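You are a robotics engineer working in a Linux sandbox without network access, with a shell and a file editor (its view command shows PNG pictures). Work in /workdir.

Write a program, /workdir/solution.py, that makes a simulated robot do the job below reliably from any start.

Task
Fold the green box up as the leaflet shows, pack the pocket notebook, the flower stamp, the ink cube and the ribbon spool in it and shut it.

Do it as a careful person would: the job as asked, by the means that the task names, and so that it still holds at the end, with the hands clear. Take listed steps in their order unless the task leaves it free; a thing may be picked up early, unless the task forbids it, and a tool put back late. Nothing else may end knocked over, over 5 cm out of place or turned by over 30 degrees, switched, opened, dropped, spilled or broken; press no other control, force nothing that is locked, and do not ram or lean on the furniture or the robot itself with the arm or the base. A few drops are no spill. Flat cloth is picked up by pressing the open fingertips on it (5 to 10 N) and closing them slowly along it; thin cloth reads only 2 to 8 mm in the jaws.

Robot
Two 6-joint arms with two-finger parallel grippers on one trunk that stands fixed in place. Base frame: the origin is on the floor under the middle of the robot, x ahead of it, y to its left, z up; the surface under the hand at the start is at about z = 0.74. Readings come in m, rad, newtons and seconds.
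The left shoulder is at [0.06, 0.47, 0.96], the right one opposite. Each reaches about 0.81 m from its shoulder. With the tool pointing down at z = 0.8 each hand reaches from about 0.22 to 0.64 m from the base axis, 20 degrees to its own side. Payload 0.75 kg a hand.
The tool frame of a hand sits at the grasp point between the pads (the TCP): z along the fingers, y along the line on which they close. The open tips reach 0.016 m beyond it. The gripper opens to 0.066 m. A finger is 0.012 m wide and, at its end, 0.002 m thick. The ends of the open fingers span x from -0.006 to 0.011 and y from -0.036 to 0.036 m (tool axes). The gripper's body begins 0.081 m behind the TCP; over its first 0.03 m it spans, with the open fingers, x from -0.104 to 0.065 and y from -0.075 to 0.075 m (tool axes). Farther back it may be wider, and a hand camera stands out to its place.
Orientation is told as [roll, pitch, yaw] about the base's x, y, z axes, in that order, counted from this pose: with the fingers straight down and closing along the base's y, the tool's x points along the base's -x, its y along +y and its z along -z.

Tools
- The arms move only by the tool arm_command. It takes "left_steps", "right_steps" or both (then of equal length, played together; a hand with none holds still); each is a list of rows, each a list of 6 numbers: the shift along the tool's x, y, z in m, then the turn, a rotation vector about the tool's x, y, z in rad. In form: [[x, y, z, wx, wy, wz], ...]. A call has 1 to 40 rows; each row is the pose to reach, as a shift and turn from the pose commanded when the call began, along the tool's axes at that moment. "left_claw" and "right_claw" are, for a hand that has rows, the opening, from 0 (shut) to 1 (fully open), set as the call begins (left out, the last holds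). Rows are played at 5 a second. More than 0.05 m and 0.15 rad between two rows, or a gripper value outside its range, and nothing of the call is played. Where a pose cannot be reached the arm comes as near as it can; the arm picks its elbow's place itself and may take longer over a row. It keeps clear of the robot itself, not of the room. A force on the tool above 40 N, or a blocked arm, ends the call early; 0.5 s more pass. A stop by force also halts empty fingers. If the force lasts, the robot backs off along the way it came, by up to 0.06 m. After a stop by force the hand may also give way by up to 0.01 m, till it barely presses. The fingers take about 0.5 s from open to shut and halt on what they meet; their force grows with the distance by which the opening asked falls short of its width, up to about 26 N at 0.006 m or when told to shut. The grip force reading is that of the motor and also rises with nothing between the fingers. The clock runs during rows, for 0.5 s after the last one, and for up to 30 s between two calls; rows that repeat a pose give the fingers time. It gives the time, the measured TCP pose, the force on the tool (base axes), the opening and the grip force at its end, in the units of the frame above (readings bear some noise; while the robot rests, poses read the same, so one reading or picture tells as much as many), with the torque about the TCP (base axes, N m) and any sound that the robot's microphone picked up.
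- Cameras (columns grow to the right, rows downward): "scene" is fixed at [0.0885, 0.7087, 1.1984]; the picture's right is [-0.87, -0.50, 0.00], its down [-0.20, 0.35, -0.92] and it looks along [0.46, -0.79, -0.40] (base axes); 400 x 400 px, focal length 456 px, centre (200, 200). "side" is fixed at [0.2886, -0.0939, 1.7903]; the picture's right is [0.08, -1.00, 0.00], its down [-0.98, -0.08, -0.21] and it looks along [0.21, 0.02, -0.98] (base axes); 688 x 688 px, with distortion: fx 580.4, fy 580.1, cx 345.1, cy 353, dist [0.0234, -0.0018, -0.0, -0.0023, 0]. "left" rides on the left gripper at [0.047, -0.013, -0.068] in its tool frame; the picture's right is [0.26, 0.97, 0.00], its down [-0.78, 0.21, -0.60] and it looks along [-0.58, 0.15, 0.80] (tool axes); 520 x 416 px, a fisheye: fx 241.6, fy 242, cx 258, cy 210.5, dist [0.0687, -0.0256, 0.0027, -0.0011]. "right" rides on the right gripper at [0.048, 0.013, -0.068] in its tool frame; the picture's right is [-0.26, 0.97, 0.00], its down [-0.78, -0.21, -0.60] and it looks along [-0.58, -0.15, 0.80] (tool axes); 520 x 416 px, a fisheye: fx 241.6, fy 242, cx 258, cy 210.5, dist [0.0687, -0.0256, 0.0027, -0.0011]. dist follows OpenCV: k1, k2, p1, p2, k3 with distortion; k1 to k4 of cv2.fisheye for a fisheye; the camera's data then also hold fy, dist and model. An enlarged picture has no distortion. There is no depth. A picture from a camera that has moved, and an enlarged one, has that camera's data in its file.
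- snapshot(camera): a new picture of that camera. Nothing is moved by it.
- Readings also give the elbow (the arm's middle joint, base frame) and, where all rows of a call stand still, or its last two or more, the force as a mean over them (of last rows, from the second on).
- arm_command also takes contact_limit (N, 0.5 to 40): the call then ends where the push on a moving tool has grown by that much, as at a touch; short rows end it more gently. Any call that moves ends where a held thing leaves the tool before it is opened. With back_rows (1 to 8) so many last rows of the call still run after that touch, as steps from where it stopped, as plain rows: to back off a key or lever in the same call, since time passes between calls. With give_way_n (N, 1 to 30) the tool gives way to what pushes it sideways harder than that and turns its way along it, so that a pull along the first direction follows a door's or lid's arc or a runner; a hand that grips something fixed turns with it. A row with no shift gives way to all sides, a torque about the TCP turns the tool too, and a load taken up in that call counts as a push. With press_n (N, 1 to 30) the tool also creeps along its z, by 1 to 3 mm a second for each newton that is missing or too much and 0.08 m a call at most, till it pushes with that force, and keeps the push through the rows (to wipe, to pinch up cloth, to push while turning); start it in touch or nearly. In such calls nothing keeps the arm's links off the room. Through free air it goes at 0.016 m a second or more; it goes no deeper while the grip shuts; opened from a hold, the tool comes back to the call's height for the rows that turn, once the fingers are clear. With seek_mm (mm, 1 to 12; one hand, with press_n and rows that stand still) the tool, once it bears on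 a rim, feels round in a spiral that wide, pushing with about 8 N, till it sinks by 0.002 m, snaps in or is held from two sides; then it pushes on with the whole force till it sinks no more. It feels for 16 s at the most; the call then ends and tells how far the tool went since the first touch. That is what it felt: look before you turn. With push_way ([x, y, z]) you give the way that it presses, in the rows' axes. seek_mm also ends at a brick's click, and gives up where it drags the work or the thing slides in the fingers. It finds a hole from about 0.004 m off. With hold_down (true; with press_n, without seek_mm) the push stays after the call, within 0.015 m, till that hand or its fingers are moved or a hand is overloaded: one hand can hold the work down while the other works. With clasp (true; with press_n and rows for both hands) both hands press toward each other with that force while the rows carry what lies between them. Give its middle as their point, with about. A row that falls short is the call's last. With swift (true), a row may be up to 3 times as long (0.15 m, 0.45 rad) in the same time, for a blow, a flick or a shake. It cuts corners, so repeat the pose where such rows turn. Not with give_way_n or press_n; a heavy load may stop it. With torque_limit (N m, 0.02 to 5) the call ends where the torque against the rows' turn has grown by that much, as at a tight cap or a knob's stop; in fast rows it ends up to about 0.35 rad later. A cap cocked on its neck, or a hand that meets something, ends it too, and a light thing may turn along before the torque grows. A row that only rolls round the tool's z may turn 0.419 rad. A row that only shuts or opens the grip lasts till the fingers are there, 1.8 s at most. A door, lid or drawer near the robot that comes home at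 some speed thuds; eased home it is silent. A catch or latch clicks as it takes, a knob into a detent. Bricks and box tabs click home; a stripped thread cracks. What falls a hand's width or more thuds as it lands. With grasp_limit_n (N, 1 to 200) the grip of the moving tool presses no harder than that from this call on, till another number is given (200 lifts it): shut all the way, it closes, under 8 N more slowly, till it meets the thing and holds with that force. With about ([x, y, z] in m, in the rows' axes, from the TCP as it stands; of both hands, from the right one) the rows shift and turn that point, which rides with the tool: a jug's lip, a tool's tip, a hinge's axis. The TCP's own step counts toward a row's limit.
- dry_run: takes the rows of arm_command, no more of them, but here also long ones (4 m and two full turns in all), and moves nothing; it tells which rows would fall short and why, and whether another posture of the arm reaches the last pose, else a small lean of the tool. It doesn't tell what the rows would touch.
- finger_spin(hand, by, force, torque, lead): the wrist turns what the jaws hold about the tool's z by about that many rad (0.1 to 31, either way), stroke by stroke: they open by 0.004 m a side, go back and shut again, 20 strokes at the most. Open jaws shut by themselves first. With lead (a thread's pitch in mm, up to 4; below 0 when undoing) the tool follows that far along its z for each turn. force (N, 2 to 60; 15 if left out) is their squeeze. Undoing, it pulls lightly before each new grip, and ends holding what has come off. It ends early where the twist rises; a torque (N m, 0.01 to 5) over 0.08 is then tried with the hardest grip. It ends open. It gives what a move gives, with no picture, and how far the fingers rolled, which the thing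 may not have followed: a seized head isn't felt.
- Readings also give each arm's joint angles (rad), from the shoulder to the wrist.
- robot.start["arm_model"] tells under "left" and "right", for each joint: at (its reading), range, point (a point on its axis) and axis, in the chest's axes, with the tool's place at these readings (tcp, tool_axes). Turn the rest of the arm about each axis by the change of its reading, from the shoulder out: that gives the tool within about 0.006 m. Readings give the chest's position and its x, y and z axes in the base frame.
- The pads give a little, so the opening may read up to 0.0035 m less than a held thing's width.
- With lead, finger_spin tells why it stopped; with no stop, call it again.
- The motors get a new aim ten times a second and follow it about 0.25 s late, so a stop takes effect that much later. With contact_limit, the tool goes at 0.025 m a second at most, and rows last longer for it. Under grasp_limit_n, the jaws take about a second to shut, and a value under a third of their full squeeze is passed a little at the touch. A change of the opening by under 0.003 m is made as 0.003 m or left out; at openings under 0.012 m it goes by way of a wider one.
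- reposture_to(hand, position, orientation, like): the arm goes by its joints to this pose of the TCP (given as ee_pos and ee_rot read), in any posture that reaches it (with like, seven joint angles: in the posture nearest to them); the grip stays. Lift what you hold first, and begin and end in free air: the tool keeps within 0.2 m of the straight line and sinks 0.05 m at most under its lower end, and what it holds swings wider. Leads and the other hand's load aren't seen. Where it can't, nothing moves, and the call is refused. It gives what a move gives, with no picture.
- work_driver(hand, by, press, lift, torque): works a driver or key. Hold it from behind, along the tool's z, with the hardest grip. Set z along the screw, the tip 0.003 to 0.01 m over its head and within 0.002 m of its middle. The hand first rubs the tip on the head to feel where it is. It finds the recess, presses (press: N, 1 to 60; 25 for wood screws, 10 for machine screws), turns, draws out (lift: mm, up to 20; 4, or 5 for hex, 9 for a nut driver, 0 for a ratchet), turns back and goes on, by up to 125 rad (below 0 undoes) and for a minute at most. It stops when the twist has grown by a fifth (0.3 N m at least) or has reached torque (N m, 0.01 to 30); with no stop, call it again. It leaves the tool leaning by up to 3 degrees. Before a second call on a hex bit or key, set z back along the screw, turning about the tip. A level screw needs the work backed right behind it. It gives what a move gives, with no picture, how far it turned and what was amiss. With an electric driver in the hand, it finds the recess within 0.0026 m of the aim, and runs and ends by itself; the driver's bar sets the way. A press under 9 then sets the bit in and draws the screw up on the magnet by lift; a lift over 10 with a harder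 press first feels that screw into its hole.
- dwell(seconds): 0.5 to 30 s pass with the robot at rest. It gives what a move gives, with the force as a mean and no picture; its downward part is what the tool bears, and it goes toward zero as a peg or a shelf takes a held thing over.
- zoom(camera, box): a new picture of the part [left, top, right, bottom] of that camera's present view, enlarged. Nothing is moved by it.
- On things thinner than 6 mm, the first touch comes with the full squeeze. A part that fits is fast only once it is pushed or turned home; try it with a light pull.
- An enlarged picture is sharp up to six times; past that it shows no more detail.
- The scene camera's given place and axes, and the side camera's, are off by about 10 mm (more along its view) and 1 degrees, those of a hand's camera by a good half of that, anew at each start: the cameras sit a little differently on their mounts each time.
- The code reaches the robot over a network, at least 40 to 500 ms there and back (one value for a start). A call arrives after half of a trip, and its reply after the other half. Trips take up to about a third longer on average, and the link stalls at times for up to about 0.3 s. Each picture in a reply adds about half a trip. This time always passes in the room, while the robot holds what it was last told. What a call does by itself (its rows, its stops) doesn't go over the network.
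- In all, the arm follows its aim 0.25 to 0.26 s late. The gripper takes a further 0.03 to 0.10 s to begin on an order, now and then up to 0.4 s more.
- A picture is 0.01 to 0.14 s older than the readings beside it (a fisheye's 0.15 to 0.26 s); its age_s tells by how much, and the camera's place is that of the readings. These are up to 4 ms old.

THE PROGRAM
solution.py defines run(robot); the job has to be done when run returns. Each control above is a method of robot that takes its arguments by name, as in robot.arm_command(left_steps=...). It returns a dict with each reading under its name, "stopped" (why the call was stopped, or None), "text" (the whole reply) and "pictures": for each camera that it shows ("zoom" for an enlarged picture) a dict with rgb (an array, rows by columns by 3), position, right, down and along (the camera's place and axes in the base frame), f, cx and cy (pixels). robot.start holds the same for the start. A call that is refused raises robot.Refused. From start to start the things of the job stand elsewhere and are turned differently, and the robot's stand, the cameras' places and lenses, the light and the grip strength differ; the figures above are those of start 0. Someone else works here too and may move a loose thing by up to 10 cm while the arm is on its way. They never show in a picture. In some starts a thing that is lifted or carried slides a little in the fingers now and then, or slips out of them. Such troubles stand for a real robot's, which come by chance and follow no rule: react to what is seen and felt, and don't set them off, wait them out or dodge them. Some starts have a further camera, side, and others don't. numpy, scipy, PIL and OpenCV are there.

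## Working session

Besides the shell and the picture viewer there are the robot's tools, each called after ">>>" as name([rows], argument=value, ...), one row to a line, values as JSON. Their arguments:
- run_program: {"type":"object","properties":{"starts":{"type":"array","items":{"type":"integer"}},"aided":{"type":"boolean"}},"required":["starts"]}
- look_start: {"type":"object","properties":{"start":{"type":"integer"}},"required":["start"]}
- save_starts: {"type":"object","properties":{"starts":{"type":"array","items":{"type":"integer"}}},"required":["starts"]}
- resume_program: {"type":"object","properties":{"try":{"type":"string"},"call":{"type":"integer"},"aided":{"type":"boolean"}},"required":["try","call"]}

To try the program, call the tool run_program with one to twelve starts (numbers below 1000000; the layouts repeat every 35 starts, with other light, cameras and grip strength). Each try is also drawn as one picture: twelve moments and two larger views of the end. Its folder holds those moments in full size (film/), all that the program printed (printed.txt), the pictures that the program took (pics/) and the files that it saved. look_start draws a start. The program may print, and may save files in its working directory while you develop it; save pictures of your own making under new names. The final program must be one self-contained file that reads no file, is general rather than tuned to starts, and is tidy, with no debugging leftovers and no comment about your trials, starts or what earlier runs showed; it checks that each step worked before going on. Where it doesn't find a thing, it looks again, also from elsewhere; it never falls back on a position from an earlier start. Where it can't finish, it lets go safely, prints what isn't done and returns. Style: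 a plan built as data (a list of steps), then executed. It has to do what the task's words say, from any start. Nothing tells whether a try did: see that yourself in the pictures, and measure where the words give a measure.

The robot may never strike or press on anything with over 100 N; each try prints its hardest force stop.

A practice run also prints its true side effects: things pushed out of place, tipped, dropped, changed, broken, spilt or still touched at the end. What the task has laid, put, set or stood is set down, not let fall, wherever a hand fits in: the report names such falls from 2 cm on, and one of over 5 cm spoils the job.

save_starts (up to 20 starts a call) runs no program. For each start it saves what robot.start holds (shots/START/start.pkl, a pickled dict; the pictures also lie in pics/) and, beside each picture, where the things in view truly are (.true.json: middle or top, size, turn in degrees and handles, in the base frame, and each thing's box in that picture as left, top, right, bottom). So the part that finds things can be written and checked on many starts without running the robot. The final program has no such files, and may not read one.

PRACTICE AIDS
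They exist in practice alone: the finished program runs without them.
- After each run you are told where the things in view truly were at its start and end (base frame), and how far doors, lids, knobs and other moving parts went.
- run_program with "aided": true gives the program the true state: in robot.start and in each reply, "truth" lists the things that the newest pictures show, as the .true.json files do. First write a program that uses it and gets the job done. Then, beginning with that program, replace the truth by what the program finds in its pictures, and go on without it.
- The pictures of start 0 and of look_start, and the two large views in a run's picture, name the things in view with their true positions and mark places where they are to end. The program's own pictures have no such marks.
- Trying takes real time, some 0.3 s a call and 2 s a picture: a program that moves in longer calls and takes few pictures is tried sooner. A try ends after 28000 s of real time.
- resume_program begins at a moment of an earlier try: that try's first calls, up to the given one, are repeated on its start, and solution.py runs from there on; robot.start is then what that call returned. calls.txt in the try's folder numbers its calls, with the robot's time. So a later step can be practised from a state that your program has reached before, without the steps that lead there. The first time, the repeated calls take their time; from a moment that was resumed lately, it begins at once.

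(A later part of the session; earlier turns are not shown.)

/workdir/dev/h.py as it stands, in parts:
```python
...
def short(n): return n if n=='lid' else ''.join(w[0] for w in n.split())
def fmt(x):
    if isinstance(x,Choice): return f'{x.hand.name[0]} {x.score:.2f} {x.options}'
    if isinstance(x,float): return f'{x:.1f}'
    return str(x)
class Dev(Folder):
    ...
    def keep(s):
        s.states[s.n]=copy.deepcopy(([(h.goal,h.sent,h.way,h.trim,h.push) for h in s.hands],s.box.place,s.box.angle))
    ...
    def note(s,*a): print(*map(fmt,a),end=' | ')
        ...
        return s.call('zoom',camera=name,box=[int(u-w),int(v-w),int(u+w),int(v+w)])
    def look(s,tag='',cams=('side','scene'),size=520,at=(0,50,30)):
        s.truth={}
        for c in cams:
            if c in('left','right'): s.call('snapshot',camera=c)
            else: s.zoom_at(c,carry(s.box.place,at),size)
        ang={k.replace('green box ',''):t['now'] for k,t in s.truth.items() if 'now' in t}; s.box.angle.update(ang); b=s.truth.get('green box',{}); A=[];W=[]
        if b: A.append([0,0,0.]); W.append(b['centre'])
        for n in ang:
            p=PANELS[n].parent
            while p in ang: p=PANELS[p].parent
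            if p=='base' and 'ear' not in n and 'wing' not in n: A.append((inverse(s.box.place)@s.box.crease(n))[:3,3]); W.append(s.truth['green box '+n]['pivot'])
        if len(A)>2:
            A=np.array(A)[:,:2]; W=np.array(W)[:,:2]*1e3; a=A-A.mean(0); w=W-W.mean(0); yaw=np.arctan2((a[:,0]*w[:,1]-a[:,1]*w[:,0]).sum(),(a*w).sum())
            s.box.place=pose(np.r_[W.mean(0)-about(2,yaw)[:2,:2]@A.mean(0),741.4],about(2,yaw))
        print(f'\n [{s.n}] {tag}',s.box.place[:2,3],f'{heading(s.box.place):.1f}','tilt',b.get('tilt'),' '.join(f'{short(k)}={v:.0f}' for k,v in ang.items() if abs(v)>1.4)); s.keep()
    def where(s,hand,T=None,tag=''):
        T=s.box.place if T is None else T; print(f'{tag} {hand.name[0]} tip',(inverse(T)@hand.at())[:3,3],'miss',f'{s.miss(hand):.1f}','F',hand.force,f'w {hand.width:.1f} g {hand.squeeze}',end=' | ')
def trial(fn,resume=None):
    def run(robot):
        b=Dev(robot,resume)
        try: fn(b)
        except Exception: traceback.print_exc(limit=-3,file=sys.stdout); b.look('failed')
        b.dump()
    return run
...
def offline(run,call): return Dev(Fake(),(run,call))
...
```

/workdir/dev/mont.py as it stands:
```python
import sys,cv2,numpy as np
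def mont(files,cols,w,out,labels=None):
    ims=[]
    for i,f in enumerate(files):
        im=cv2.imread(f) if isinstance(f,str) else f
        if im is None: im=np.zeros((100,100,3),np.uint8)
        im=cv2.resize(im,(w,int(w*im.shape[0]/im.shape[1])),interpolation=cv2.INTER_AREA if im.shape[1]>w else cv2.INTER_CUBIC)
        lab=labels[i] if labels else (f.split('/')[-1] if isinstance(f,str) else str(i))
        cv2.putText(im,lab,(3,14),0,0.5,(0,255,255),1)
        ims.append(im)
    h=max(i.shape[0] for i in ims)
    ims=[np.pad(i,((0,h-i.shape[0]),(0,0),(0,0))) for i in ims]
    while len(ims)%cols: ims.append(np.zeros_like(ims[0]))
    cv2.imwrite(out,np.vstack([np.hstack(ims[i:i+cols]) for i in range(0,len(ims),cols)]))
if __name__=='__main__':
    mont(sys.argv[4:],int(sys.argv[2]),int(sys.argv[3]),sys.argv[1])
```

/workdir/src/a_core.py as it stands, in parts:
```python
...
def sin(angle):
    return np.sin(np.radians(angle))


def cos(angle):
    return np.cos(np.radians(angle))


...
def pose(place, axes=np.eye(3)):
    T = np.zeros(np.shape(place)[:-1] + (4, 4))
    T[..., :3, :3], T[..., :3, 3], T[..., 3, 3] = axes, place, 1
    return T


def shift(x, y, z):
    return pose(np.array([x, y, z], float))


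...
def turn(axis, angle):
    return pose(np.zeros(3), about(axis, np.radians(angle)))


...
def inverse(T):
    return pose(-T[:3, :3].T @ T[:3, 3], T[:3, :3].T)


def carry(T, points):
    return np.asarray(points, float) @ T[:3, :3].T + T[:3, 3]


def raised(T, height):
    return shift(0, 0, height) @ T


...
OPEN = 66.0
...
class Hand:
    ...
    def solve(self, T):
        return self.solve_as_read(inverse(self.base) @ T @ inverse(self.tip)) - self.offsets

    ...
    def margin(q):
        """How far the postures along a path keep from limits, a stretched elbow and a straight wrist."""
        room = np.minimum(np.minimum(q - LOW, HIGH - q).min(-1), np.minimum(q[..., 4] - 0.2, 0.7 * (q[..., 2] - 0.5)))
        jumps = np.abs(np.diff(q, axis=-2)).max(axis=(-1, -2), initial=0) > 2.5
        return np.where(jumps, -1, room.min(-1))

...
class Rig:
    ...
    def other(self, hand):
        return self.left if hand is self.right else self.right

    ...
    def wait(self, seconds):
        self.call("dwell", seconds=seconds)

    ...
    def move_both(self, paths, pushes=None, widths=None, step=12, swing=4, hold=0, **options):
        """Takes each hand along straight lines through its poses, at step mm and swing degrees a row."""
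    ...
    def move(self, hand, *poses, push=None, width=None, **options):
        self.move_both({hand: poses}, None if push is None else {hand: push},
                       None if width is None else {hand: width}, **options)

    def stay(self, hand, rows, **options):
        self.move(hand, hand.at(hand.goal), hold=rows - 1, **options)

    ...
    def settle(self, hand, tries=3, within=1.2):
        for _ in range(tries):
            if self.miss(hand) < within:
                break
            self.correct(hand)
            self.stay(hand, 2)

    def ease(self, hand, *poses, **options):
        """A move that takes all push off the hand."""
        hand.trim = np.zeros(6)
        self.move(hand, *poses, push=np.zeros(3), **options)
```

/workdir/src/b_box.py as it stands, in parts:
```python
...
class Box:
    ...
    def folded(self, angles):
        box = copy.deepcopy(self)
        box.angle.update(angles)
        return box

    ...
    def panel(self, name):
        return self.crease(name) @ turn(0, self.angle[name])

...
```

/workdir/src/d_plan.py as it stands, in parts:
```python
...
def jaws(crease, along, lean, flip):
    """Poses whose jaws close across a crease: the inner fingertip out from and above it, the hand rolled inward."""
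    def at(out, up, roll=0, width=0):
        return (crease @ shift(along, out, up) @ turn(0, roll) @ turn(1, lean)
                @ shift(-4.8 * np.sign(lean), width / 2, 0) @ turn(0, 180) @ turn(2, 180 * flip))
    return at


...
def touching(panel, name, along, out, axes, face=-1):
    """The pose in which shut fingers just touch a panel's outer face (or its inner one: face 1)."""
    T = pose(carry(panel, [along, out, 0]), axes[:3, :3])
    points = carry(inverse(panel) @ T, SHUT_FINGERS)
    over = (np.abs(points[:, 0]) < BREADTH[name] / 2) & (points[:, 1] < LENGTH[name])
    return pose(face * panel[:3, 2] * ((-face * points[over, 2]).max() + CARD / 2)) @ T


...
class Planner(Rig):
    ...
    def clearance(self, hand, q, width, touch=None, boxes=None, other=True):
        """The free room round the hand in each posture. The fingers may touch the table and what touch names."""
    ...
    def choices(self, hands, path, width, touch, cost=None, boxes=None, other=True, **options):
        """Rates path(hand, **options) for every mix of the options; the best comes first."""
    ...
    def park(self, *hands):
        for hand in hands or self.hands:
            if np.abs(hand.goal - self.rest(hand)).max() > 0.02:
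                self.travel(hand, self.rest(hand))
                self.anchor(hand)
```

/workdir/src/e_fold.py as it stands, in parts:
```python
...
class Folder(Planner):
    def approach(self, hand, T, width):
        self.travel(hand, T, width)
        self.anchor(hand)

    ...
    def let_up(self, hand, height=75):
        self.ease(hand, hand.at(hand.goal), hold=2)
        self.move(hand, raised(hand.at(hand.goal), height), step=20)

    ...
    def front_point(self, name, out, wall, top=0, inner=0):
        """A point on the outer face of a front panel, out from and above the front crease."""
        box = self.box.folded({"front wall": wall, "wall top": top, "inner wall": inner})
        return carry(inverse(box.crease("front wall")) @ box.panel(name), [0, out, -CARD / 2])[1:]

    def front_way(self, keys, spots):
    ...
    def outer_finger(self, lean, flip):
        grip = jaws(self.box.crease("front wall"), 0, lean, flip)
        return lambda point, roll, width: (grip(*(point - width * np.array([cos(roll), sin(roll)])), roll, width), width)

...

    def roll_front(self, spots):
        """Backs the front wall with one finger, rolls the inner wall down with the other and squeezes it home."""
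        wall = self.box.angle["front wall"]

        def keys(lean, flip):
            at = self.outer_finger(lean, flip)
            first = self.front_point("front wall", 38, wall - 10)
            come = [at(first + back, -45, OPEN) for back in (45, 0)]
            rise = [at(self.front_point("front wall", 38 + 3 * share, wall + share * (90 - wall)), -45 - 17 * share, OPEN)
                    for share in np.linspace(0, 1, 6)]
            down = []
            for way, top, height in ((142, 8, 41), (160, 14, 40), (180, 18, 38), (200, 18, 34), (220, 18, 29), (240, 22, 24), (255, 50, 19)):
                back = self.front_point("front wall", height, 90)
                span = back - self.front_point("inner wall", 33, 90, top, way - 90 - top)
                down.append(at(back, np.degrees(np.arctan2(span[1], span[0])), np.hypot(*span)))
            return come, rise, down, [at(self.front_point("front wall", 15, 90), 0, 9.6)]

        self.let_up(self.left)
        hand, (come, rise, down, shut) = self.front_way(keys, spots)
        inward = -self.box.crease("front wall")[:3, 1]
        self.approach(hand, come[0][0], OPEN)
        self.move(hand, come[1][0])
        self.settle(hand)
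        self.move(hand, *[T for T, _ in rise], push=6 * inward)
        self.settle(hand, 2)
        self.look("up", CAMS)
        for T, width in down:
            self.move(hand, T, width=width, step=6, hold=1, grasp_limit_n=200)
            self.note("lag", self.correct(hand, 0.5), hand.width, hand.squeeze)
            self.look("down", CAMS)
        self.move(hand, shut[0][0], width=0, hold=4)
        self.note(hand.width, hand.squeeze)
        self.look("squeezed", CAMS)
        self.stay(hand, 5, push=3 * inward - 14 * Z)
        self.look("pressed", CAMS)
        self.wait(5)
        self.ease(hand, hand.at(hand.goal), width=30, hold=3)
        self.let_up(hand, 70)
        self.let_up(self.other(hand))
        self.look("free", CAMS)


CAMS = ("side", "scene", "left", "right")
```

>>> resume_program(try="056_start0", call=358, aided=true)

```text
start 0: the program ran to its end; ended at 601 s after 2 calls; force stops 0; side effects: kit box front is still touched; kit box inner is still touched; picture: runs/057_start0/film.png
truly, at the start (base frame, m): green box middle [0.487, -0.109, 0.741], turned -1.0 degrees; pocket notebook middle [0.627, 0.297, 0.748], turned -35.0 degrees; green box inside top [0.487, -0.107, 0.743], turned -1.0 degrees; flower stamp middle [0.43, 0.277, 0.75], turned 10.0 degrees; ink cube middle [0.37, -0.438, 0.75], turned -88.0 degrees; ribbon spool middle [0.558, -0.429, 0.749], turned -169.0 degrees; green box left front ear middle [0.376, -0.215, 0.741], turned to -0.0 degrees (shut 90.0, open 0.0); green box left side middle [0.377, -0.108, 0.741], turned to 0.0 degrees (shut 90.0, open 0.0); green box front wall middle [0.486, -0.214, 0.741], turned to -0.0 degrees (shut 90.0, open 0.0); green box wall top middle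 [0.486, -0.241, 0.741], turned to -0.0 degrees (shut 90.0, open 0.0); green box inner wall middle [0.485, -0.268, 0.741], turned to 0.0 degrees (shut 90.0, open 0.0); green box left lid wing middle [0.39, 0.101, 0.741], turned to 0.0 degrees (shut 90.0, open 0.0); green box left back ear middle [0.379, -0.003, 0.741], turned to 0.0 degrees (shut 90.0, open 0.0); green box back wall middle [0.489, -0.004, 0.741], turned to -0.0 degrees (shut 90.0, open 0.0); green box right front ear middle [0.596, -0.218, 0.741], turned to -0.0 degrees (shut 90.0, open 0.0); green box lid middle [0.49, 0.096, 0.741], turned to 0.0 degrees (shut 90.0, open 0.0)
truly, at the end (base frame, m): green box middle [0.38, 0.015, 0.741], turned -1.0 degrees; pocket notebook middle [0.627, 0.297, 0.748], turned -35.0 degrees; green box inside top [0.38, 0.016, 0.743], turned -1.0 degrees; flower stamp middle [0.435, 0.352, 0.75], turned -1.0 degrees; ink cube middle [0.37, -0.438, 0.75], turned -88.0 degrees; ribbon spool middle [0.558, -0.429, 0.749], turned -169.0 degrees; green box wall top middle [0.379, -0.063, 0.79], turned to 60.2 degrees (shut 90.0, open 0.0); green box inner wall middle [0.379, -0.061, 0.769], turned to 119.2 degrees (shut 90.0, open 0.0); green box front wall middle [0.379, -0.067, 0.765], turned to 90.5 degrees (shut 90.0, open 0.0); green box left front ear middle [0.321, -0.063, 0.766], turned to 90.0 degrees (shut 90.0, open 0.0); green box right side middle [0.468, 0.013, 0.765], turned to 88.4 degrees (shut 90.0, open 0.0); green box left side middle [0.293, 0.016, 0.765], turned to 88.5 degrees (shut 90.0, open 0.0); green box right back ear middle [0.443, 0.094, 0.766], turned to 84.7 degrees (shut 90.0, open 0.0); green box left back ear middle [0.321, 0.097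, 0.766], turned to 84.4 degrees (shut 90.0, open 0.0); green box back wall middle [0.382, 0.12, 0.742], turned to 0.0 degrees (shut 90.0, open 0.0); green box lid middle [0.384, 0.22, 0.742], turned to -0.0 degrees (shut 90.0, open 0.0)
truly, parts that move: green box left front ear turns from 90 (shut) to 0 (open) degrees: -0 at the start, -0 to 90 on the way, 90 at the end; green box left side turns from 90 (shut) to 0 (open) degrees: 0 at the start, 0 to 88.5 on the way, 88.5 at the end; green box front wall turns from 90 (shut) to 0 (open) degrees: -0 at the start, -0 to 90.6 on the way, 90.5 at the end; green box wall top turns from 90 (shut) to 0 (open) degrees: -0 at the start, -0 to 60.2 on the way, 60.2 at the end; green box inner wall turns from 90 (shut) to 0 (open) degrees: 0 at the start, 0 to 121.1 on the way, 119.2 at the end; green box left lid wing turns from 90 (shut) to 0 (open) degrees: 0 at the start, 0 to 0 on the way, 0 at the end; green box left back ear turns from 90 (shut) to 0 (open) degrees: 0 at the start, 0 to 84.4 on the way, 84.4 at the end; green box back wall turns from 90 (shut) to 0 (open) degrees: -0 at the start, -1 to -0 on the way, 0 at the end
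Traceback (most recent call last):
  File "/workdir/dev/h.py", line 59, in run
    try: fn(b)
         ~~^^^
  File "solution.py", line 11, in go
    ch=b.choices([L],path,0,list(PANELS),lambda along,tilt,lean,flip:0.01*abs(tilt)+0.01*abs(lean),along=(-72,-60,60,72),tilt=(-20,-10,0,10,20),lean=(20,30,40,50,60),flip=(0,1))
  File "d_plan.py", line 96, in choices
h.Trouble: no posture reaches the work

 [360] failed [380.4  14.5] -1.1 tilt 0 wt=60 iw=119 fw=90 lfe=90 rs=88 ls=88 rbe=85 lbe=84
```

```bash
cd /workdir; python3 - <<'E'
s=open('src/e_fold.py').read()
a=s.index('    def roll_front'); b=s.index('CAMS = ')
new='''    def roll_front(self, spots):
        """Stands the front wall up with the lower finger and tips the inner wall down with the upper one."""
        wall = self.box.angle["front wall"]

        def keys(lean, flip):
            at = self.outer_finger(lean, flip)
            first = self.front_point("front wall", 38, wall - 10)
            come = [at(first + back, -45, OPEN) for back in (45, 0)]
            rise = [at(self.front_point("front wall", 38 - 6 * share, wall + share * (90 - wall)), -45 - 17 * share, OPEN)
                    for share in np.linspace(0, 1, 6)]
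            close = [at(self.front_point("front wall", height, 90), roll, width) for height, roll, width in (
                (28, -58, 66), (26, -55, 60), (24, -53, 54), (22, -52, 48), (20, -53, 43), (19, -55, 38), (18, -57, 34),
                (17, -58, 34))]
            return come, rise, close

        hand, (come, rise, close) = self.front_way(keys, spots)
        inward = -self.box.crease("front wall")[:3, 1]
        self.approach(hand, come[0][0], OPEN)
        self.move(hand, come[1][0])
        self.settle(hand)
        self.move(hand, *[T for T, _ in rise], push=7 * inward, hold=2)
        self.box.angle["front wall"] = 90
        self.rep(hand, "up")
        for (T, _), (_, width) in zip(close[1:], close):
            share = np.clip((54 - width) / 16, 0, 1)
            self.move(hand, T, width=width, step=4, swing=3, hold=1, grasp_limit_n=200,
                      push=7 * (1 - share) * inward - (3 + 7 * share) * Z)
            self.rep(hand, width)
        self.let_up(self.other(hand))
        self.look("tipped", CAMS)
        return hand

    def lock_front(self, backer):
        """Pushes the inner wall home against the backing hand, which then presses the tabs into their slots."""
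        hand, crease = self.other(backer), self.box.crease("front wall")
        inward = -crease[:3, 1]
        walls = [self.box.folded({"front wall": 90, "wall top": top, "inner wall": way - 90 - top})
                 for way, top in ((180, 14), (200, 14), (215, 14), (230, 14), (243, 20), (255, 36), (265, 50), (271, 60))]

        def at(box, along, lean, tilt, spin):
            axes = crease @ turn(0, lean) @ turn(1, tilt) @ turn(0, 180) @ turn(2, spin)
            return touching(box.panel("inner wall"), "inner wall", along, 37, axes)

        def path(hand, **mix):
            return [raised(at(walls[0], **mix), 25), *[at(box, **mix) for box in walls[::2] + walls[-1:]]]

        way = self.choices([hand], path, 0, ["front wall", "wall top", "inner wall", "left front ear", "right front ear", "base"],
                           lambda along, lean, tilt, spin: 0.002 * abs(along) + 0.005 * abs(tilt),
                           along=(-55, -40, 40, 55), lean=(25, 35, 45), tilt=(-20, -10, 0, 10, 20), spin=range(0, 360, 45))[0]
        self.note(way)
        self.approach(hand, way.postures[0], 0)
        self.settle(hand, 2, 2)
        for box, force in zip(walls, (0, 3, 5, 6, 9, 12, 14, 14)):
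            push = force * box.panel("inner wall")[:3, 2]
            self.move_both({hand: [at(box, **way.options)], backer: [backer.at(backer.goal)]}, step=5, hold=1,
                           pushes={hand: push, backer: -(push @ inward) * inward - 8 * Z})
            self.rep(hand, force)
        self.look("home", CAMS)
        for force in (14, 20, 26, 32):
            self.stay(backer, 4, push=14 * inward - force * Z)
            self.rep(backer, force)
        self.stay(backer, 4, width=0)
        self.rep(backer, "shut")
        self.look("pressed", CAMS)
        self.wait(3)
        self.move_both({h: [h.at(h.goal)] for h in self.hands}, {h: np.zeros(3) for h in self.hands}, {backer: 45}, hold=3)
        self.move(hand, pose(35 * inward + 10 * Z) @ hand.at(hand.goal), pose(45 * inward + 70 * Z) @ hand.at(hand.goal))
        self.move(backer, backer.at(backer.goal) @ shift(0, 0, -50))
        self.look("free", CAMS)


'''
s=s[:a]+new+s[b:]
open('src/e_fold.py','w').write(s)
s=open('dev/h.py').read()
s=s.replace("def trial(",'''    def rep(s,hand,tag,name="front wall"):
        C=s.box.crease(name); T=inverse(C)@hand.at(); G=inverse(C)@hand.at(hand.goal); w=hand.width
        print(tag,hand.name[0],carry(T,[0,-w/2,0])[1:],carry(T,[0,w/2,0])[1:] if w>2 else '','miss',T[:3,3]-G[:3,3],'F',np.round(C[:3,:3].T@hand.force),f'w{w:.1f} g{hand.squeeze:.0f}',end='')
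        s.look('',('side',),brief=True)
def trial(''')
s=s.replace("at=(0,50,30)):","at=(0,50,30),brief=False):").replace("s.box.angle.update(ang); b=","old=dict(s.box.angle); s.box.angle.update(ang); b=")
s=s.replace("""        print(f'\\n [{s.n}] {tag}'""","""        if brief: print(f' [{s.n}]',s.box.place[:2,3],' '.join(f'{short(k)}={v:.0f}' for k,v in sorted(ang.items()) if abs(v-old[k])>0.6)); s.keep(); return
        print(f'\\n [{s.n}] {tag}'""")
open('dev/h.py','w').write(s)
E
cat > /tmp/t.py <<'E'
import sys
sys.path.insert(0,'/workdir/dev')
from h import *
b=offline(51,295)
class Sim(Dev):
    def call(s,control,**k):
        s.n+=1; return {'stopped':None}
    def play(s,postures,pushes=None,widths=None,**k):
        for h in postures: h.goal=h.read=postures[h][-1]
        for h,w in (widths or {}).items(): h.width=w
    def anchor(s,h,q=None): pass
    def look(s,*a,**k): pass
    def rep(s,*a,**k): pass
b.__class__=Sim
for h in b.hands: h.read=h.goal; h.width=0
SP=[(x,y) for x in (-30,0,30) for y in (45,65)]
b.let_up(b.left); b.lock_front(b.roll_front(SP))
E
python3 /tmp/t.py
```

```text
pair r 0.75 {'lean': 0, 'flip': 1} l 0.96 {'spot': (0, 65), 'lean': 10, 'spin': 90, 'bearing': -30} 75.8 | l 0.55 {'along': 40, 'lean': 35, 'tilt': 10, 'spin': 180} | 
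```

```bash
cd /workdir; cat > solution.py <<'E'
import sys
sys.path.insert(0,'/workdir/dev')
from h import *
SP=[(x,y) for x in (-30,0,30) for y in (45,65)]
def go(b):
    b.let_up(b.left); b.lock_front(b.roll_front(SP))
run=trial(go,(51,295))
E
python3 - <<'E'
s=open('/workdir/dev/h.py').read()
s+='''class Sim(Dev):
    def call(s,control,**k):
        s.n+=1; return {'stopped':None}
    def play(s,postures,pushes=None,widths=None,**k):
        for h in postures: h.goal=h.read=postures[h][-1]
        for h,w in (widths or {}).items(): h.width=w
    def anchor(s,h,q=None): pass
    def look(s,*a,**k): pass
    def rep(s,*a,**k): pass
def dry(run,call):
    b=offline(run,call); b.__class__=Sim
    for h in b.hands: h.read=h.goal; h.width=0
    return b
'''
open('/workdir/dev/h.py','w').write(s)
E
```

```text
(no output)
```

>>> resume_program(try="051_start0", call=295, aided=true)

```text
start 0: the program ran to its end; ended at 610 s after 80 calls; force stops 1, the hardest at 40 N; side effects: kit box front is still touched; kit box inner is still touched; picture: runs/058_start0/film.png
truly, at the start (base frame, m): green box middle [0.487, -0.109, 0.741], turned -1.0 degrees; pocket notebook middle [0.627, 0.297, 0.748], turned -35.0 degrees; green box inside top [0.487, -0.107, 0.743], turned -1.0 degrees; flower stamp middle [0.43, 0.277, 0.75], turned 10.0 degrees; ink cube middle [0.37, -0.438, 0.75], turned -88.0 degrees; ribbon spool middle [0.558, -0.429, 0.749], turned -169.0 degrees; green box left front ear middle [0.376, -0.215, 0.741], turned to -0.0 degrees (shut 90.0, open 0.0); green box left side middle [0.377, -0.108, 0.741], turned to 0.0 degrees (shut 90.0, open 0.0); green box front wall middle [0.486, -0.214, 0.741], turned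 to -0.0 degrees (shut 90.0, open 0.0); green box wall top middle [0.486, -0.241, 0.741], turned to -0.0 degrees (shut 90.0, open 0.0); green box inner wall middle [0.485, -0.268, 0.741], turned to 0.0 degrees (shut 90.0, open 0.0); green box left lid wing middle [0.39, 0.101, 0.741], turned to 0.0 degrees (shut 90.0, open 0.0); green box left back ear middle [0.379, -0.003, 0.741], turned to 0.0 degrees (shut 90.0, open 0.0); green box back wall middle [0.489, -0.004, 0.741], turned to -0.0 degrees (shut 90.0, open 0.0); green box right front ear middle [0.596, -0.218, 0.741], turned to -0.0 degrees (shut 90.0, open 0.0); green box lid middle [0.49, 0.096, 0.741], turned to 0.0 degrees (shut 90.0, open 0.0)
truly, at the end (base frame, m): green box middle [0.347, -0.103, 0.747], turned 21.0 degrees; pocket notebook middle [0.627, 0.297, 0.748], turned -35.0 degrees; green box inside top [0.347, -0.102, 0.748], turned 21.0 degrees; flower stamp middle [0.43, 0.277, 0.75], turned 10.0 degrees; ink cube middle [0.37, -0.438, 0.75], turned -88.0 degrees; ribbon spool middle [0.558, -0.429, 0.749], turned -169.0 degrees; green box front wall middle [0.378, -0.182, 0.765], turned to 85.9 degrees (shut 90.0, open 0.0); green box inner wall middle [0.373, -0.167, 0.78], turned to 124.1 degrees (shut 90.0, open 0.0); green box wall top middle [0.379, -0.185, 0.792], turned to 12.4 degrees (shut 90.0, open 0.0); green box left front ear middle [0.323, -0.198, 0.765], turned to 89.4 degrees (shut 90.0, open 0.0); green box left side middle [0.267, -0.136, 0.77], turned to 90.0 degrees (shut 90.0, open 0.0); green box right front ear middle [0.43, -0.156, 0.765], turned to 89.4 degrees (shut 90.0, open 0.0); green box right side middle [0.428, -0.073, 0.77], turned to 90.1 degrees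 (shut 90.0, open 0.0); green box left back ear middle [0.262, -0.051, 0.775], turned to 84.4 degrees (shut 90.0, open 0.0); green box right back ear middle [0.374, -0.008, 0.775], turned to 84.6 degrees (shut 90.0, open 0.0); green box back wall middle [0.309, -0.005, 0.752], turned to -3.1 degrees (shut 90.0, open 0.0)
truly, parts that move: green box left front ear turns from 90 (shut) to 0 (open) degrees: -0 at the start, -0 to 90.1 on the way, 89.4 at the end; green box left side turns from 90 (shut) to 0 (open) degrees: 0 at the start, 0 to 90 on the way, 90 at the end; green box front wall turns from 90 (shut) to 0 (open) degrees: -0 at the start, -0.1 to 90.5 on the way, 85.9 at the end; green box wall top turns from 90 (shut) to 0 (open) degrees: -0 at the start, -0 to 19.2 on the way, 12.4 at the end; green box inner wall turns from 90 (shut) to 0 (open) degrees: 0 at the start, 0 to 130.9 on the way, 124.1 at the end; green box left lid wing turns from 90 (shut) to 0 (open) degrees: 0 at the start, 0 to 0.1 on the way, 0.1 at the end; green box left back ear turns from 90 (shut) to 0 (open) degrees: 0 at the start, 0 to 84.4 on the way, 84.4 at the end; green box back wall turns from 90 (shut) to 0 (open) degrees: -0 at the start, -9.7 to 2.3 on the way, -3.1 at the end
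w=80 iw=107 lfe=89 rfe=89 lbe=84 rbe=85 ls=87 rs=87
l 0.57 {'along': 40, 'lean': 35, 'tilt': 10, 'spin': 180} | 0 l [-38.5  56.8]  miss [ 0.8  0.1 -0.3] F [-0. -0.  4.] w0.0 g21 [338] [376.9 -96.6] iw=109 ls=88 rs=88
3 l [-40.1  39.1]  miss [ 1.2 -2.3 -4.4] F [  6. -10.   4.] w0.0 g20 [340] [376.5 -97. ] 

  TEXT 341 ['stopped in row 4 (right hand): the held thing left the tool; the commanded pose is now the measured one']
5 l [-32.4  33.8]  miss [ 2.   1.6 -0.3] F [ 3. -6. -0.] w0.0 g20 [343] [374.8 -97.3] iw=116 ls=90 rs=90 wt=12
6 l [-24.8  39.2]  miss [ 2.3  5.6 12.2] F [  6. -15.   3.] w0.0 g20 [345] [374.5 -97.3] 
9 l [-16.4  39.5]  miss [ 2.8  8.6 17.7] F [  5. -15.   6.] w0.0 g20 [347] [363.  -97.3] bw=-1
12 l [-12.9  41.2]  miss [ 6.  12.3 23.6] F [  5. -19.   7.] w0.0 g20 [349] [ 350.6 -100.2] 
14 l [-11.9  44. ]  miss [ 7.7 14.  29.3] F [  1. -21.   8.] w0.0 g20 [351] [ 349.8 -100.8] bw=-3
14 l [-8.6 45.7]  miss [ 7.5 15.1 32.5] F [ -0. -22.   8.] w0.0 g21 [353] [ 349.8 -100.7] 

 [357] home [ 349.8 -100.7] 21.0 tilt 7 wt=12 fw=81 iw=116 lfe=89 rfe=89 ls=90 rs=90 lbe=84 rbe=85 bw=-3
14 r [-12.6  44.4] [ 5.  14.2] miss [ 1.5  2.3 -2.1] F [1. 8. 4.] w35.6 g6 [359] [ 349.8 -100.7] 
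20 r [-12.5  44. ] [ 4.9 14.3] miss [ 1.7  2.3 -2.3] F [ 2.  5. 10.] w35.2 g6 [361] [ 349.7 -100.8] 
26 r [-13.2  43.5] [ 4.5 13.4] miss [ 2.   1.8 -3. ] F [-2.  6. 16.] w35.6 g7 [363] [ 349.5 -100.8] bw=-2 iw=117
32 r [-14.   42.6] [ 4.3 12. ] miss [ 2.5  1.2 -4.1] F [ 0.  4. 23.] w36.4 g9 [365] [ 349.3 -100.8] bw=-1 fw=83 iw=118
shut r [-13.8  41.5] [ 3.7 12.5] miss [ 2.9  1.  -4.4] F [-1.  4. 22.] w34.4 g21 [367] [ 348.9 -101.4] bw=-3 fw=85 iw=123 wt=10

 [371] pressed [ 348.7 -101.5] 20.7 tilt 8 fw=85 wt=10 iw=125 lfe=89 rfe=89 ls=90 rs=90 lbe=84 rbe=85 bw=-4

  TEXT 373 ['stopped in row 2 (right hand): the force on the tool passed its limit at 40 N (the readings are from after the stop); the commanded pose is now the measured one']
Traceback (most recent call last):
  File "/workdir/dev/h.py", line 32, in play
    def play(s,*a,**k): super().play(*a,**k); s.keep()
                        ~~~~~~~~~~~~^^^^^^^^
  File "a_core.py", line 262, in play
  File "a_core.py", line 289, in send
h.Trouble: the arm stopped in row 2 (right hand): the force on the tool passed its limit at 40 N (the readings are from after the stop); the commanded pose is now the measured one

 [375] failed [ 347.4 -103.8] 21.5 tilt 4 fw=86 iw=124 wt=12 lfe=89 ls=90 rfe=89 rs=90 lbe=84 rbe=85 bw=-3
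```

```bash
cd /workdir; head -14 runs/058_start0/printed.txt | cut -c1-260; P=runs/058_start0/pics; ls $P | grep png | grep -n left; python3 - <<'E'
import glob,sys
sys.path.insert(0,'/workdir/dev')
from mont import mont
f=sorted(glob.glob('/workdir/runs/058_start0/pics/*.png')); i=[k for k,x in enumerate(f) if 'left' in x]
mont(f[i[1]-2:i[1]+2]+f[i[2]-2:i[2]+2],4,400,'/tmp/m.png')
E
```

```text
pair r 0.75 {'lean': 0, 'flip': 1} l 0.96 {'spot': (0, 65), 'lean': 10, 'spin': 90, 'bearing': -30} 75.8 | up r [-31.3  91.9] [-0.4 33.6] miss [-0.  -1.8  1.6] F [0. 3. 4.] w66.0 g0 [313] [377.6 -96.6] lfe=90 rfe=90
66 r [-35.3  75.5] [ 2.5 21.5] miss [ 1.9 -1.3 -2.1] F [ 2.  4. -6.] w66.0 g0 [315] [377.6 -96.6] fw=85 iw=61 lfe=89 rfe=89
60 r [-35.   69.2] [ 1.3 20.9] miss [ 1.2 -2.8 -0.5] F [-2.  3. -6.] w60.4 g1 [317] [377.6 -96.3] fw=88 iw=64
54 r [-32.9  64.4] [ 0.6 21. ] miss [ 0.5 -3.8  1.8] F [2. 4. 5.] w54.8 g1 [319] [377.6 -96.3] fw=90 iw=66
48 r [-27.9  57.2] [ 0.9 18.9] miss [-0.4 -3.   0.9] F [-2. -1.  4.] w48.0 g0 [321] [377.8 -96.1] fw=88 iw=78 wt=10
43 r [-20.   51.1] [ 5.3 15.1] miss [ 0.8  0.9 -1.5] F [-3. -0.  5.] w44.0 g2 [323] [377.6 -96.3] fw=84 iw=92 wt=13
38 r [-15.8  46.1] [ 5.9 13.7] miss [ 0.4  1.8 -2.3] F [-4. -2.  6.] w39.0 g2 [325] [377.7 -96.1] fw=80 iw=106 wt=15
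34 r [-15.2  45.9] [ 3.8 15.8] miss [ 0.6  0.7 -0.5] F [-1. -3. 10.] w35.6 g4 [327] [377.5 -96.1] 

 [333] tipped [377.4 -96.2] -0.9 tilt 0 wt=15 fw=80 iw=107 lfe=89 rfe=89 lbe=84 rbe=85 ls=87 rs=87
l 0.57 {'along': 40, 'lean': 35, 'tilt': 10, 'spin': 180} | 0 l [-38.5  56.8]  miss [ 0.8  0.1 -0.3] F [-0. -0.  4.] w0.0 g21 [338] [376.9 -96.6] iw=109 ls=88 rs=88
3 l [-40.1  39.1]  miss [ 1.2 -2.3 -4.4] F [  6. -10.   4.] w0.0 g20 [340] [376.5 -97. ] 

  TEXT 341 ['stopped in row 4 (right hand): the held thing left the tool; the commanded pose is now the measured one']
12:385_left.png
24:409_left.png
33:424_left.png
```

View /tmp/m.png

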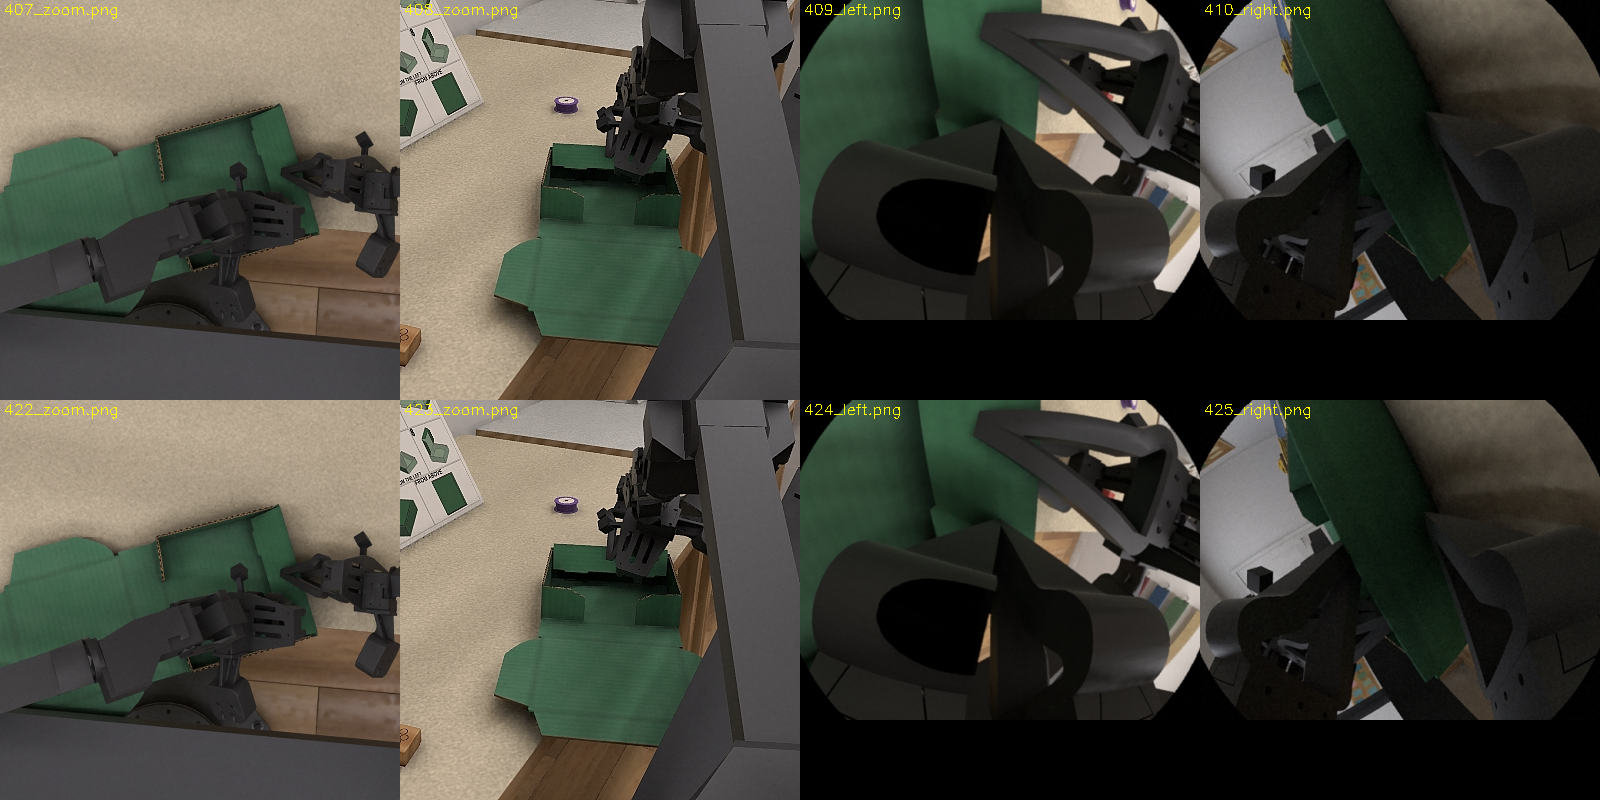

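```bash
cd /workdir; cat > solution.py <<'E'
import sys
sys.path.insert(0,'/workdir/dev')
from h import *
def go(b):
    hand=b.right
    b.let_up(b.left); b.park(b.left); b.look()
    grip=jaws(b.box.crease("front wall"),0,8,0)
    b.rep(hand,'start')
    L=24
    for th in (0,5,10,15,20,25,30):
        d=(L+9.5*sin(th))/cos(th); w=9.5*cos(th)+d*sin(th)-0.095*L*min(1,th/5)
        b.move(hand,grip(-8,47-d,th,w),swing=1.5,hold=3,push=-22*Z,width=0); b.rep(hand,th)
    b.look('',CAMS)
    b.ease(hand, hand.at(hand.goal), width=35, hold=3); b.let_up(hand); b.look('free')
run=trial(go,(54,347))
E
```

```text
(no output)
```

>>> resume_program(try="054_start0", call=347, aided=true)

```text
start 0: the program ran to its end; ended at 613 s after 30 calls; force stops 0; side effects: kit box front is still touched; kit box inner is still touched; picture: runs/059_start0/film.png
truly, at the start (base frame, m): green box middle [0.487, -0.109, 0.741], turned -1.0 degrees; pocket notebook middle [0.627, 0.297, 0.748], turned -35.0 degrees; green box inside top [0.487, -0.107, 0.743], turned -1.0 degrees; flower stamp middle [0.43, 0.277, 0.75], turned 10.0 degrees; ink cube middle [0.37, -0.438, 0.75], turned -88.0 degrees; ribbon spool middle [0.558, -0.429, 0.749], turned -169.0 degrees; green box left front ear middle [0.376, -0.215, 0.741], turned to -0.0 degrees (shut 90.0, open 0.0); green box left side middle [0.377, -0.108, 0.741], turned to 0.0 degrees (shut 90.0, open 0.0); green box front wall middle [0.486, -0.214, 0.741], turned to -0.0 degrees (shut 90.0, open 0.0); green box wall top middle [0.486, -0.241, 0.741], turned to -0.0 degrees (shut 90.0, open 0.0); green box inner wall middle [0.485, -0.268, 0.741], turned to 0.0 degrees (shut 90.0, open 0.0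); green box left lid wing middle [0.39, 0.101, 0.741], turned to 0.0 degrees (shut 90.0, open 0.0); green box left back ear middle [0.379, -0.003, 0.741], turned to 0.0 degrees (shut 90.0, open 0.0); green box back wall middle [0.489, -0.004, 0.741], turned to -0.0 degrees (shut 90.0, open 0.0); green box right front ear middle [0.596, -0.218, 0.741], turned to -0.0 degrees (shut 90.0, open 0.0); green box lid middle [0.49, 0.096, 0.741], turned to 0.0 degrees (shut 90.0, open 0.0)
truly, at the end (base frame, m): green box middle [0.383, -0.109, 0.807], turned 0.0 degrees; pocket notebook middle [0.627, 0.297, 0.748], turned -35.0 degrees; green box inside top [0.383, -0.107, 0.808], turned 0.0 degrees; flower stamp middle [0.43, 0.277, 0.75], turned 10.0 degrees; ink cube middle [0.37, -0.438, 0.75], turned -88.0 degrees; ribbon spool middle [0.558, -0.429, 0.749], turned -169.0 degrees; green box inner wall middle [0.383, -0.164, 0.857], turned to 108.1 degrees (shut 90.0, open 0.0); green box front wall middle [0.383, -0.183, 0.852], turned to 87.2 degrees (shut 90.0, open 0.0); green box wall top middle [0.383, -0.175, 0.877], turned to 39.0 degrees (shut 90.0, open 0.0); green box right side middle [0.47, -0.103, 0.83], turned to 88.4 degrees (shut 90.0, open 0.0); green box left side middle [0.296, -0.103, 0.83], turned to 88.5 degrees (shut 90.0, open 0.0); green box right back ear middle [0.444, -0.025, 0.81], turned to 84.5 degrees (shut 90.0, open 0.0); green box left back ear middle [0.322, -0.025, 0.809], turned to 84.4 degrees (shut 90.0, open 0.0); green box back wall middle [0.383, -0.007, 0.781], turned to 2.5 degrees (shut 90.0, open 0.0); green box lid middle [0.383, 0.091, 0.762], turned to 2.4 degrees (shut 90.0, open 0.0); green box right lid wing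 middle [0.483, 0.094, 0.762], turned to 0.4 degrees (shut 90.0, open 0.0)
truly, parts that move: green box left front ear turns from 90 (shut) to 0 (open) degrees: -0 at the start, -0 to 90 on the way, 90 at the end; green box left side turns from 90 (shut) to 0 (open) degrees: 0 at the start, 0 to 88.5 on the way, 88.5 at the end; green box front wall turns from 90 (shut) to 0 (open) degrees: -0 at the start, -0 to 90.6 on the way, 87.2 at the end; green box wall top turns from 90 (shut) to 0 (open) degrees: -0 at the start, -0 to 60.7 on the way, 39 at the end; green box inner wall turns from 90 (shut) to 0 (open) degrees: 0 at the start, 0 to 121.1 on the way, 108.1 at the end; green box left lid wing turns from 90 (shut) to 0 (open) degrees: 0 at the start, 0 to 0 on the way, 0 at the end; green box left back ear turns from 90 (shut) to 0 (open) degrees: 0 at the start, 0 to 84.4 on the way, 84.4 at the end; green box back wall turns from 90 (shut) to 0 (open) degrees: -0 at the start, -1 to 2.5 on the way, 2.5 at the end

 [353]  [380.3 -91. ] -0.1 tilt 1 wt=60 iw=120 fw=90 lfe=90 rs=88 ls=88 rbe=85 lbe=84 rfe=90
start r [ 0.8 23.5] [-7.2 23.6] miss [-4.1 -5.6  5.9] F [0. 1. 9.] w8.0 g26 [354] [380.3 -91. ] 
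0 r [ 0.9 23.5] [-7.1 23.5] miss [ 0.1  0.1 -0.2] F [ 3.  5. 15.] w8.0 g26 [356] [379.5 -91. ] 
5 r [ 1.2 23.4] [-7.2 22.8] miss [ 0.1  0.4 -0. ] F [ 4.  5. 17.] w8.4 g26 [358] [379.5 -90.9] iw=119
10 r [ 2.2 23.7] [-7.3 22.2] miss [-0.  -0.3  0.3] F [ 5.  6. 17.] w9.6 g25 [360] [379.5 -90.9] 
15 r [ 3.8 23.8] [-7.3 21.1] miss [-0.1 -0.4  0.4] F [ 5.  6. 16.] w11.4 g26 [362] [379.5 -90.9] 
20 r [ 5.9 24.1] [-7.3 19.6] miss [ 0.2 -0.3  0.4] F [ 5.  6. 16.] w14.0 g26 [364] [379.5 -90.9] 
25 r [ 7.7 24.9] [-7.4 18.3] miss [-0.2 -0.4  0.8] F [ 5.  8. 17.] w16.4 g26 [366] [379.5 -90.9] 
30 r [ 9.6 25.4] [-7.2 16.1] miss [-0.1 -0.4  0.7] F [ 7.  9. 18.] w19.2 g27 [368] [379.5 -90.9] 

 [372]  [379.5 -90.9] -0.2 tilt 0 iw=119 fw=90 wt=61 lfe=90 rs=88 ls=88 rbe=85 lbe=84 rfe=90

 [377] free [ 383.1 -105.5] -0.0 tilt 15 iw=108 fw=87 wt=39 rs=88 ls=88 rbe=84 lbe=84 bw=2 lid=2
```

```bash
cd /workdir; cat > /tmp/t.py <<'E'
import sys
sys.path.insert(0,'/workdir/dev')
from h import *
b=dry(54,347); L=b.left; R=b.right; C=b.box.crease("front wall")
def path(hand,along,lean,swing,flip):
    T=C@shift(along,3,50)@turn(2,swing)@turn(0,lean)@turn(0,180)@turn(2,180*flip)
    return [raised(T,40),T]
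touch=["front wall", "wall top", "inner wall", "left front ear", "right front ear", "base"]
for al,ln,fl in itertools.product((0,45,-45),(0,15,-15),(0,1)):
    q=R.solve(jaws(C,al,ln,fl)(-8,22,0,8)); R.goal=q; R.width=8
    if R.margin(q[None])<0.05: continue
    try: ch=b.choices([L],path,0,touch,lambda along,lean,swing,flip:0.02*(68-lean),along=(-60,-45,-30,30,45,60),lean=(55,60,65),swing=(-20,-10,0,10,20),flip=(0,1))[0]; print(al,ln,fl,fmt(ch),'m %.2f'%L.margin(ch.postures),b.clearance(L,ch.postures,0,touch,None,False),b.clearance(L,ch.postures,0,touch))
    except Trouble as e: print(al,ln,fl,e)
E
python3 /tmp/t.py
```

```text
0 0 0 no posture reaches the work
0 0 1 no posture reaches the work
0 15 0 no posture reaches the work
0 15 1 no posture reaches the work
0 -15 0 no posture reaches the work
0 -15 1 no posture reaches the work
45 0 0 no posture reaches the work
45 0 1 no posture reaches the work
45 15 0 l 0.17 {'along': -60, 'lean': 65, 'swing': 10, 'flip': 0} m 0.06 [31.9 15.4] [4.6 8.9]
45 15 1 l 0.19 {'along': -60, 'lean': 65, 'swing': 10, 'flip': 0} m 0.06 [31.9 15.4] [ 6.3 14.4]
45 -15 0 no posture reaches the work
45 -15 1 no posture reaches the work
-45 0 0 l 0.09 {'along': 60, 'lean': 65, 'swing': 0, 'flip': 1} m 0.22 [24.1  8.2] [3.1 8.2]
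-45 0 1 no posture reaches the work
-45 15 0 no posture reaches the work
-45 15 1 no posture reaches the work
-45 -15 0 l 0.48 {'along': 45, 'lean': 65, 'swing': 0, 'flip': 1} m 0.23 [29.2 15.1] [10.7 15.1]
-45 -15 1 l 0.35 {'along': 60, 'lean': 65, 'swing': 0, 'flip': 1} m 0.22 [24.1  8.2] [10.2  8.2]
```

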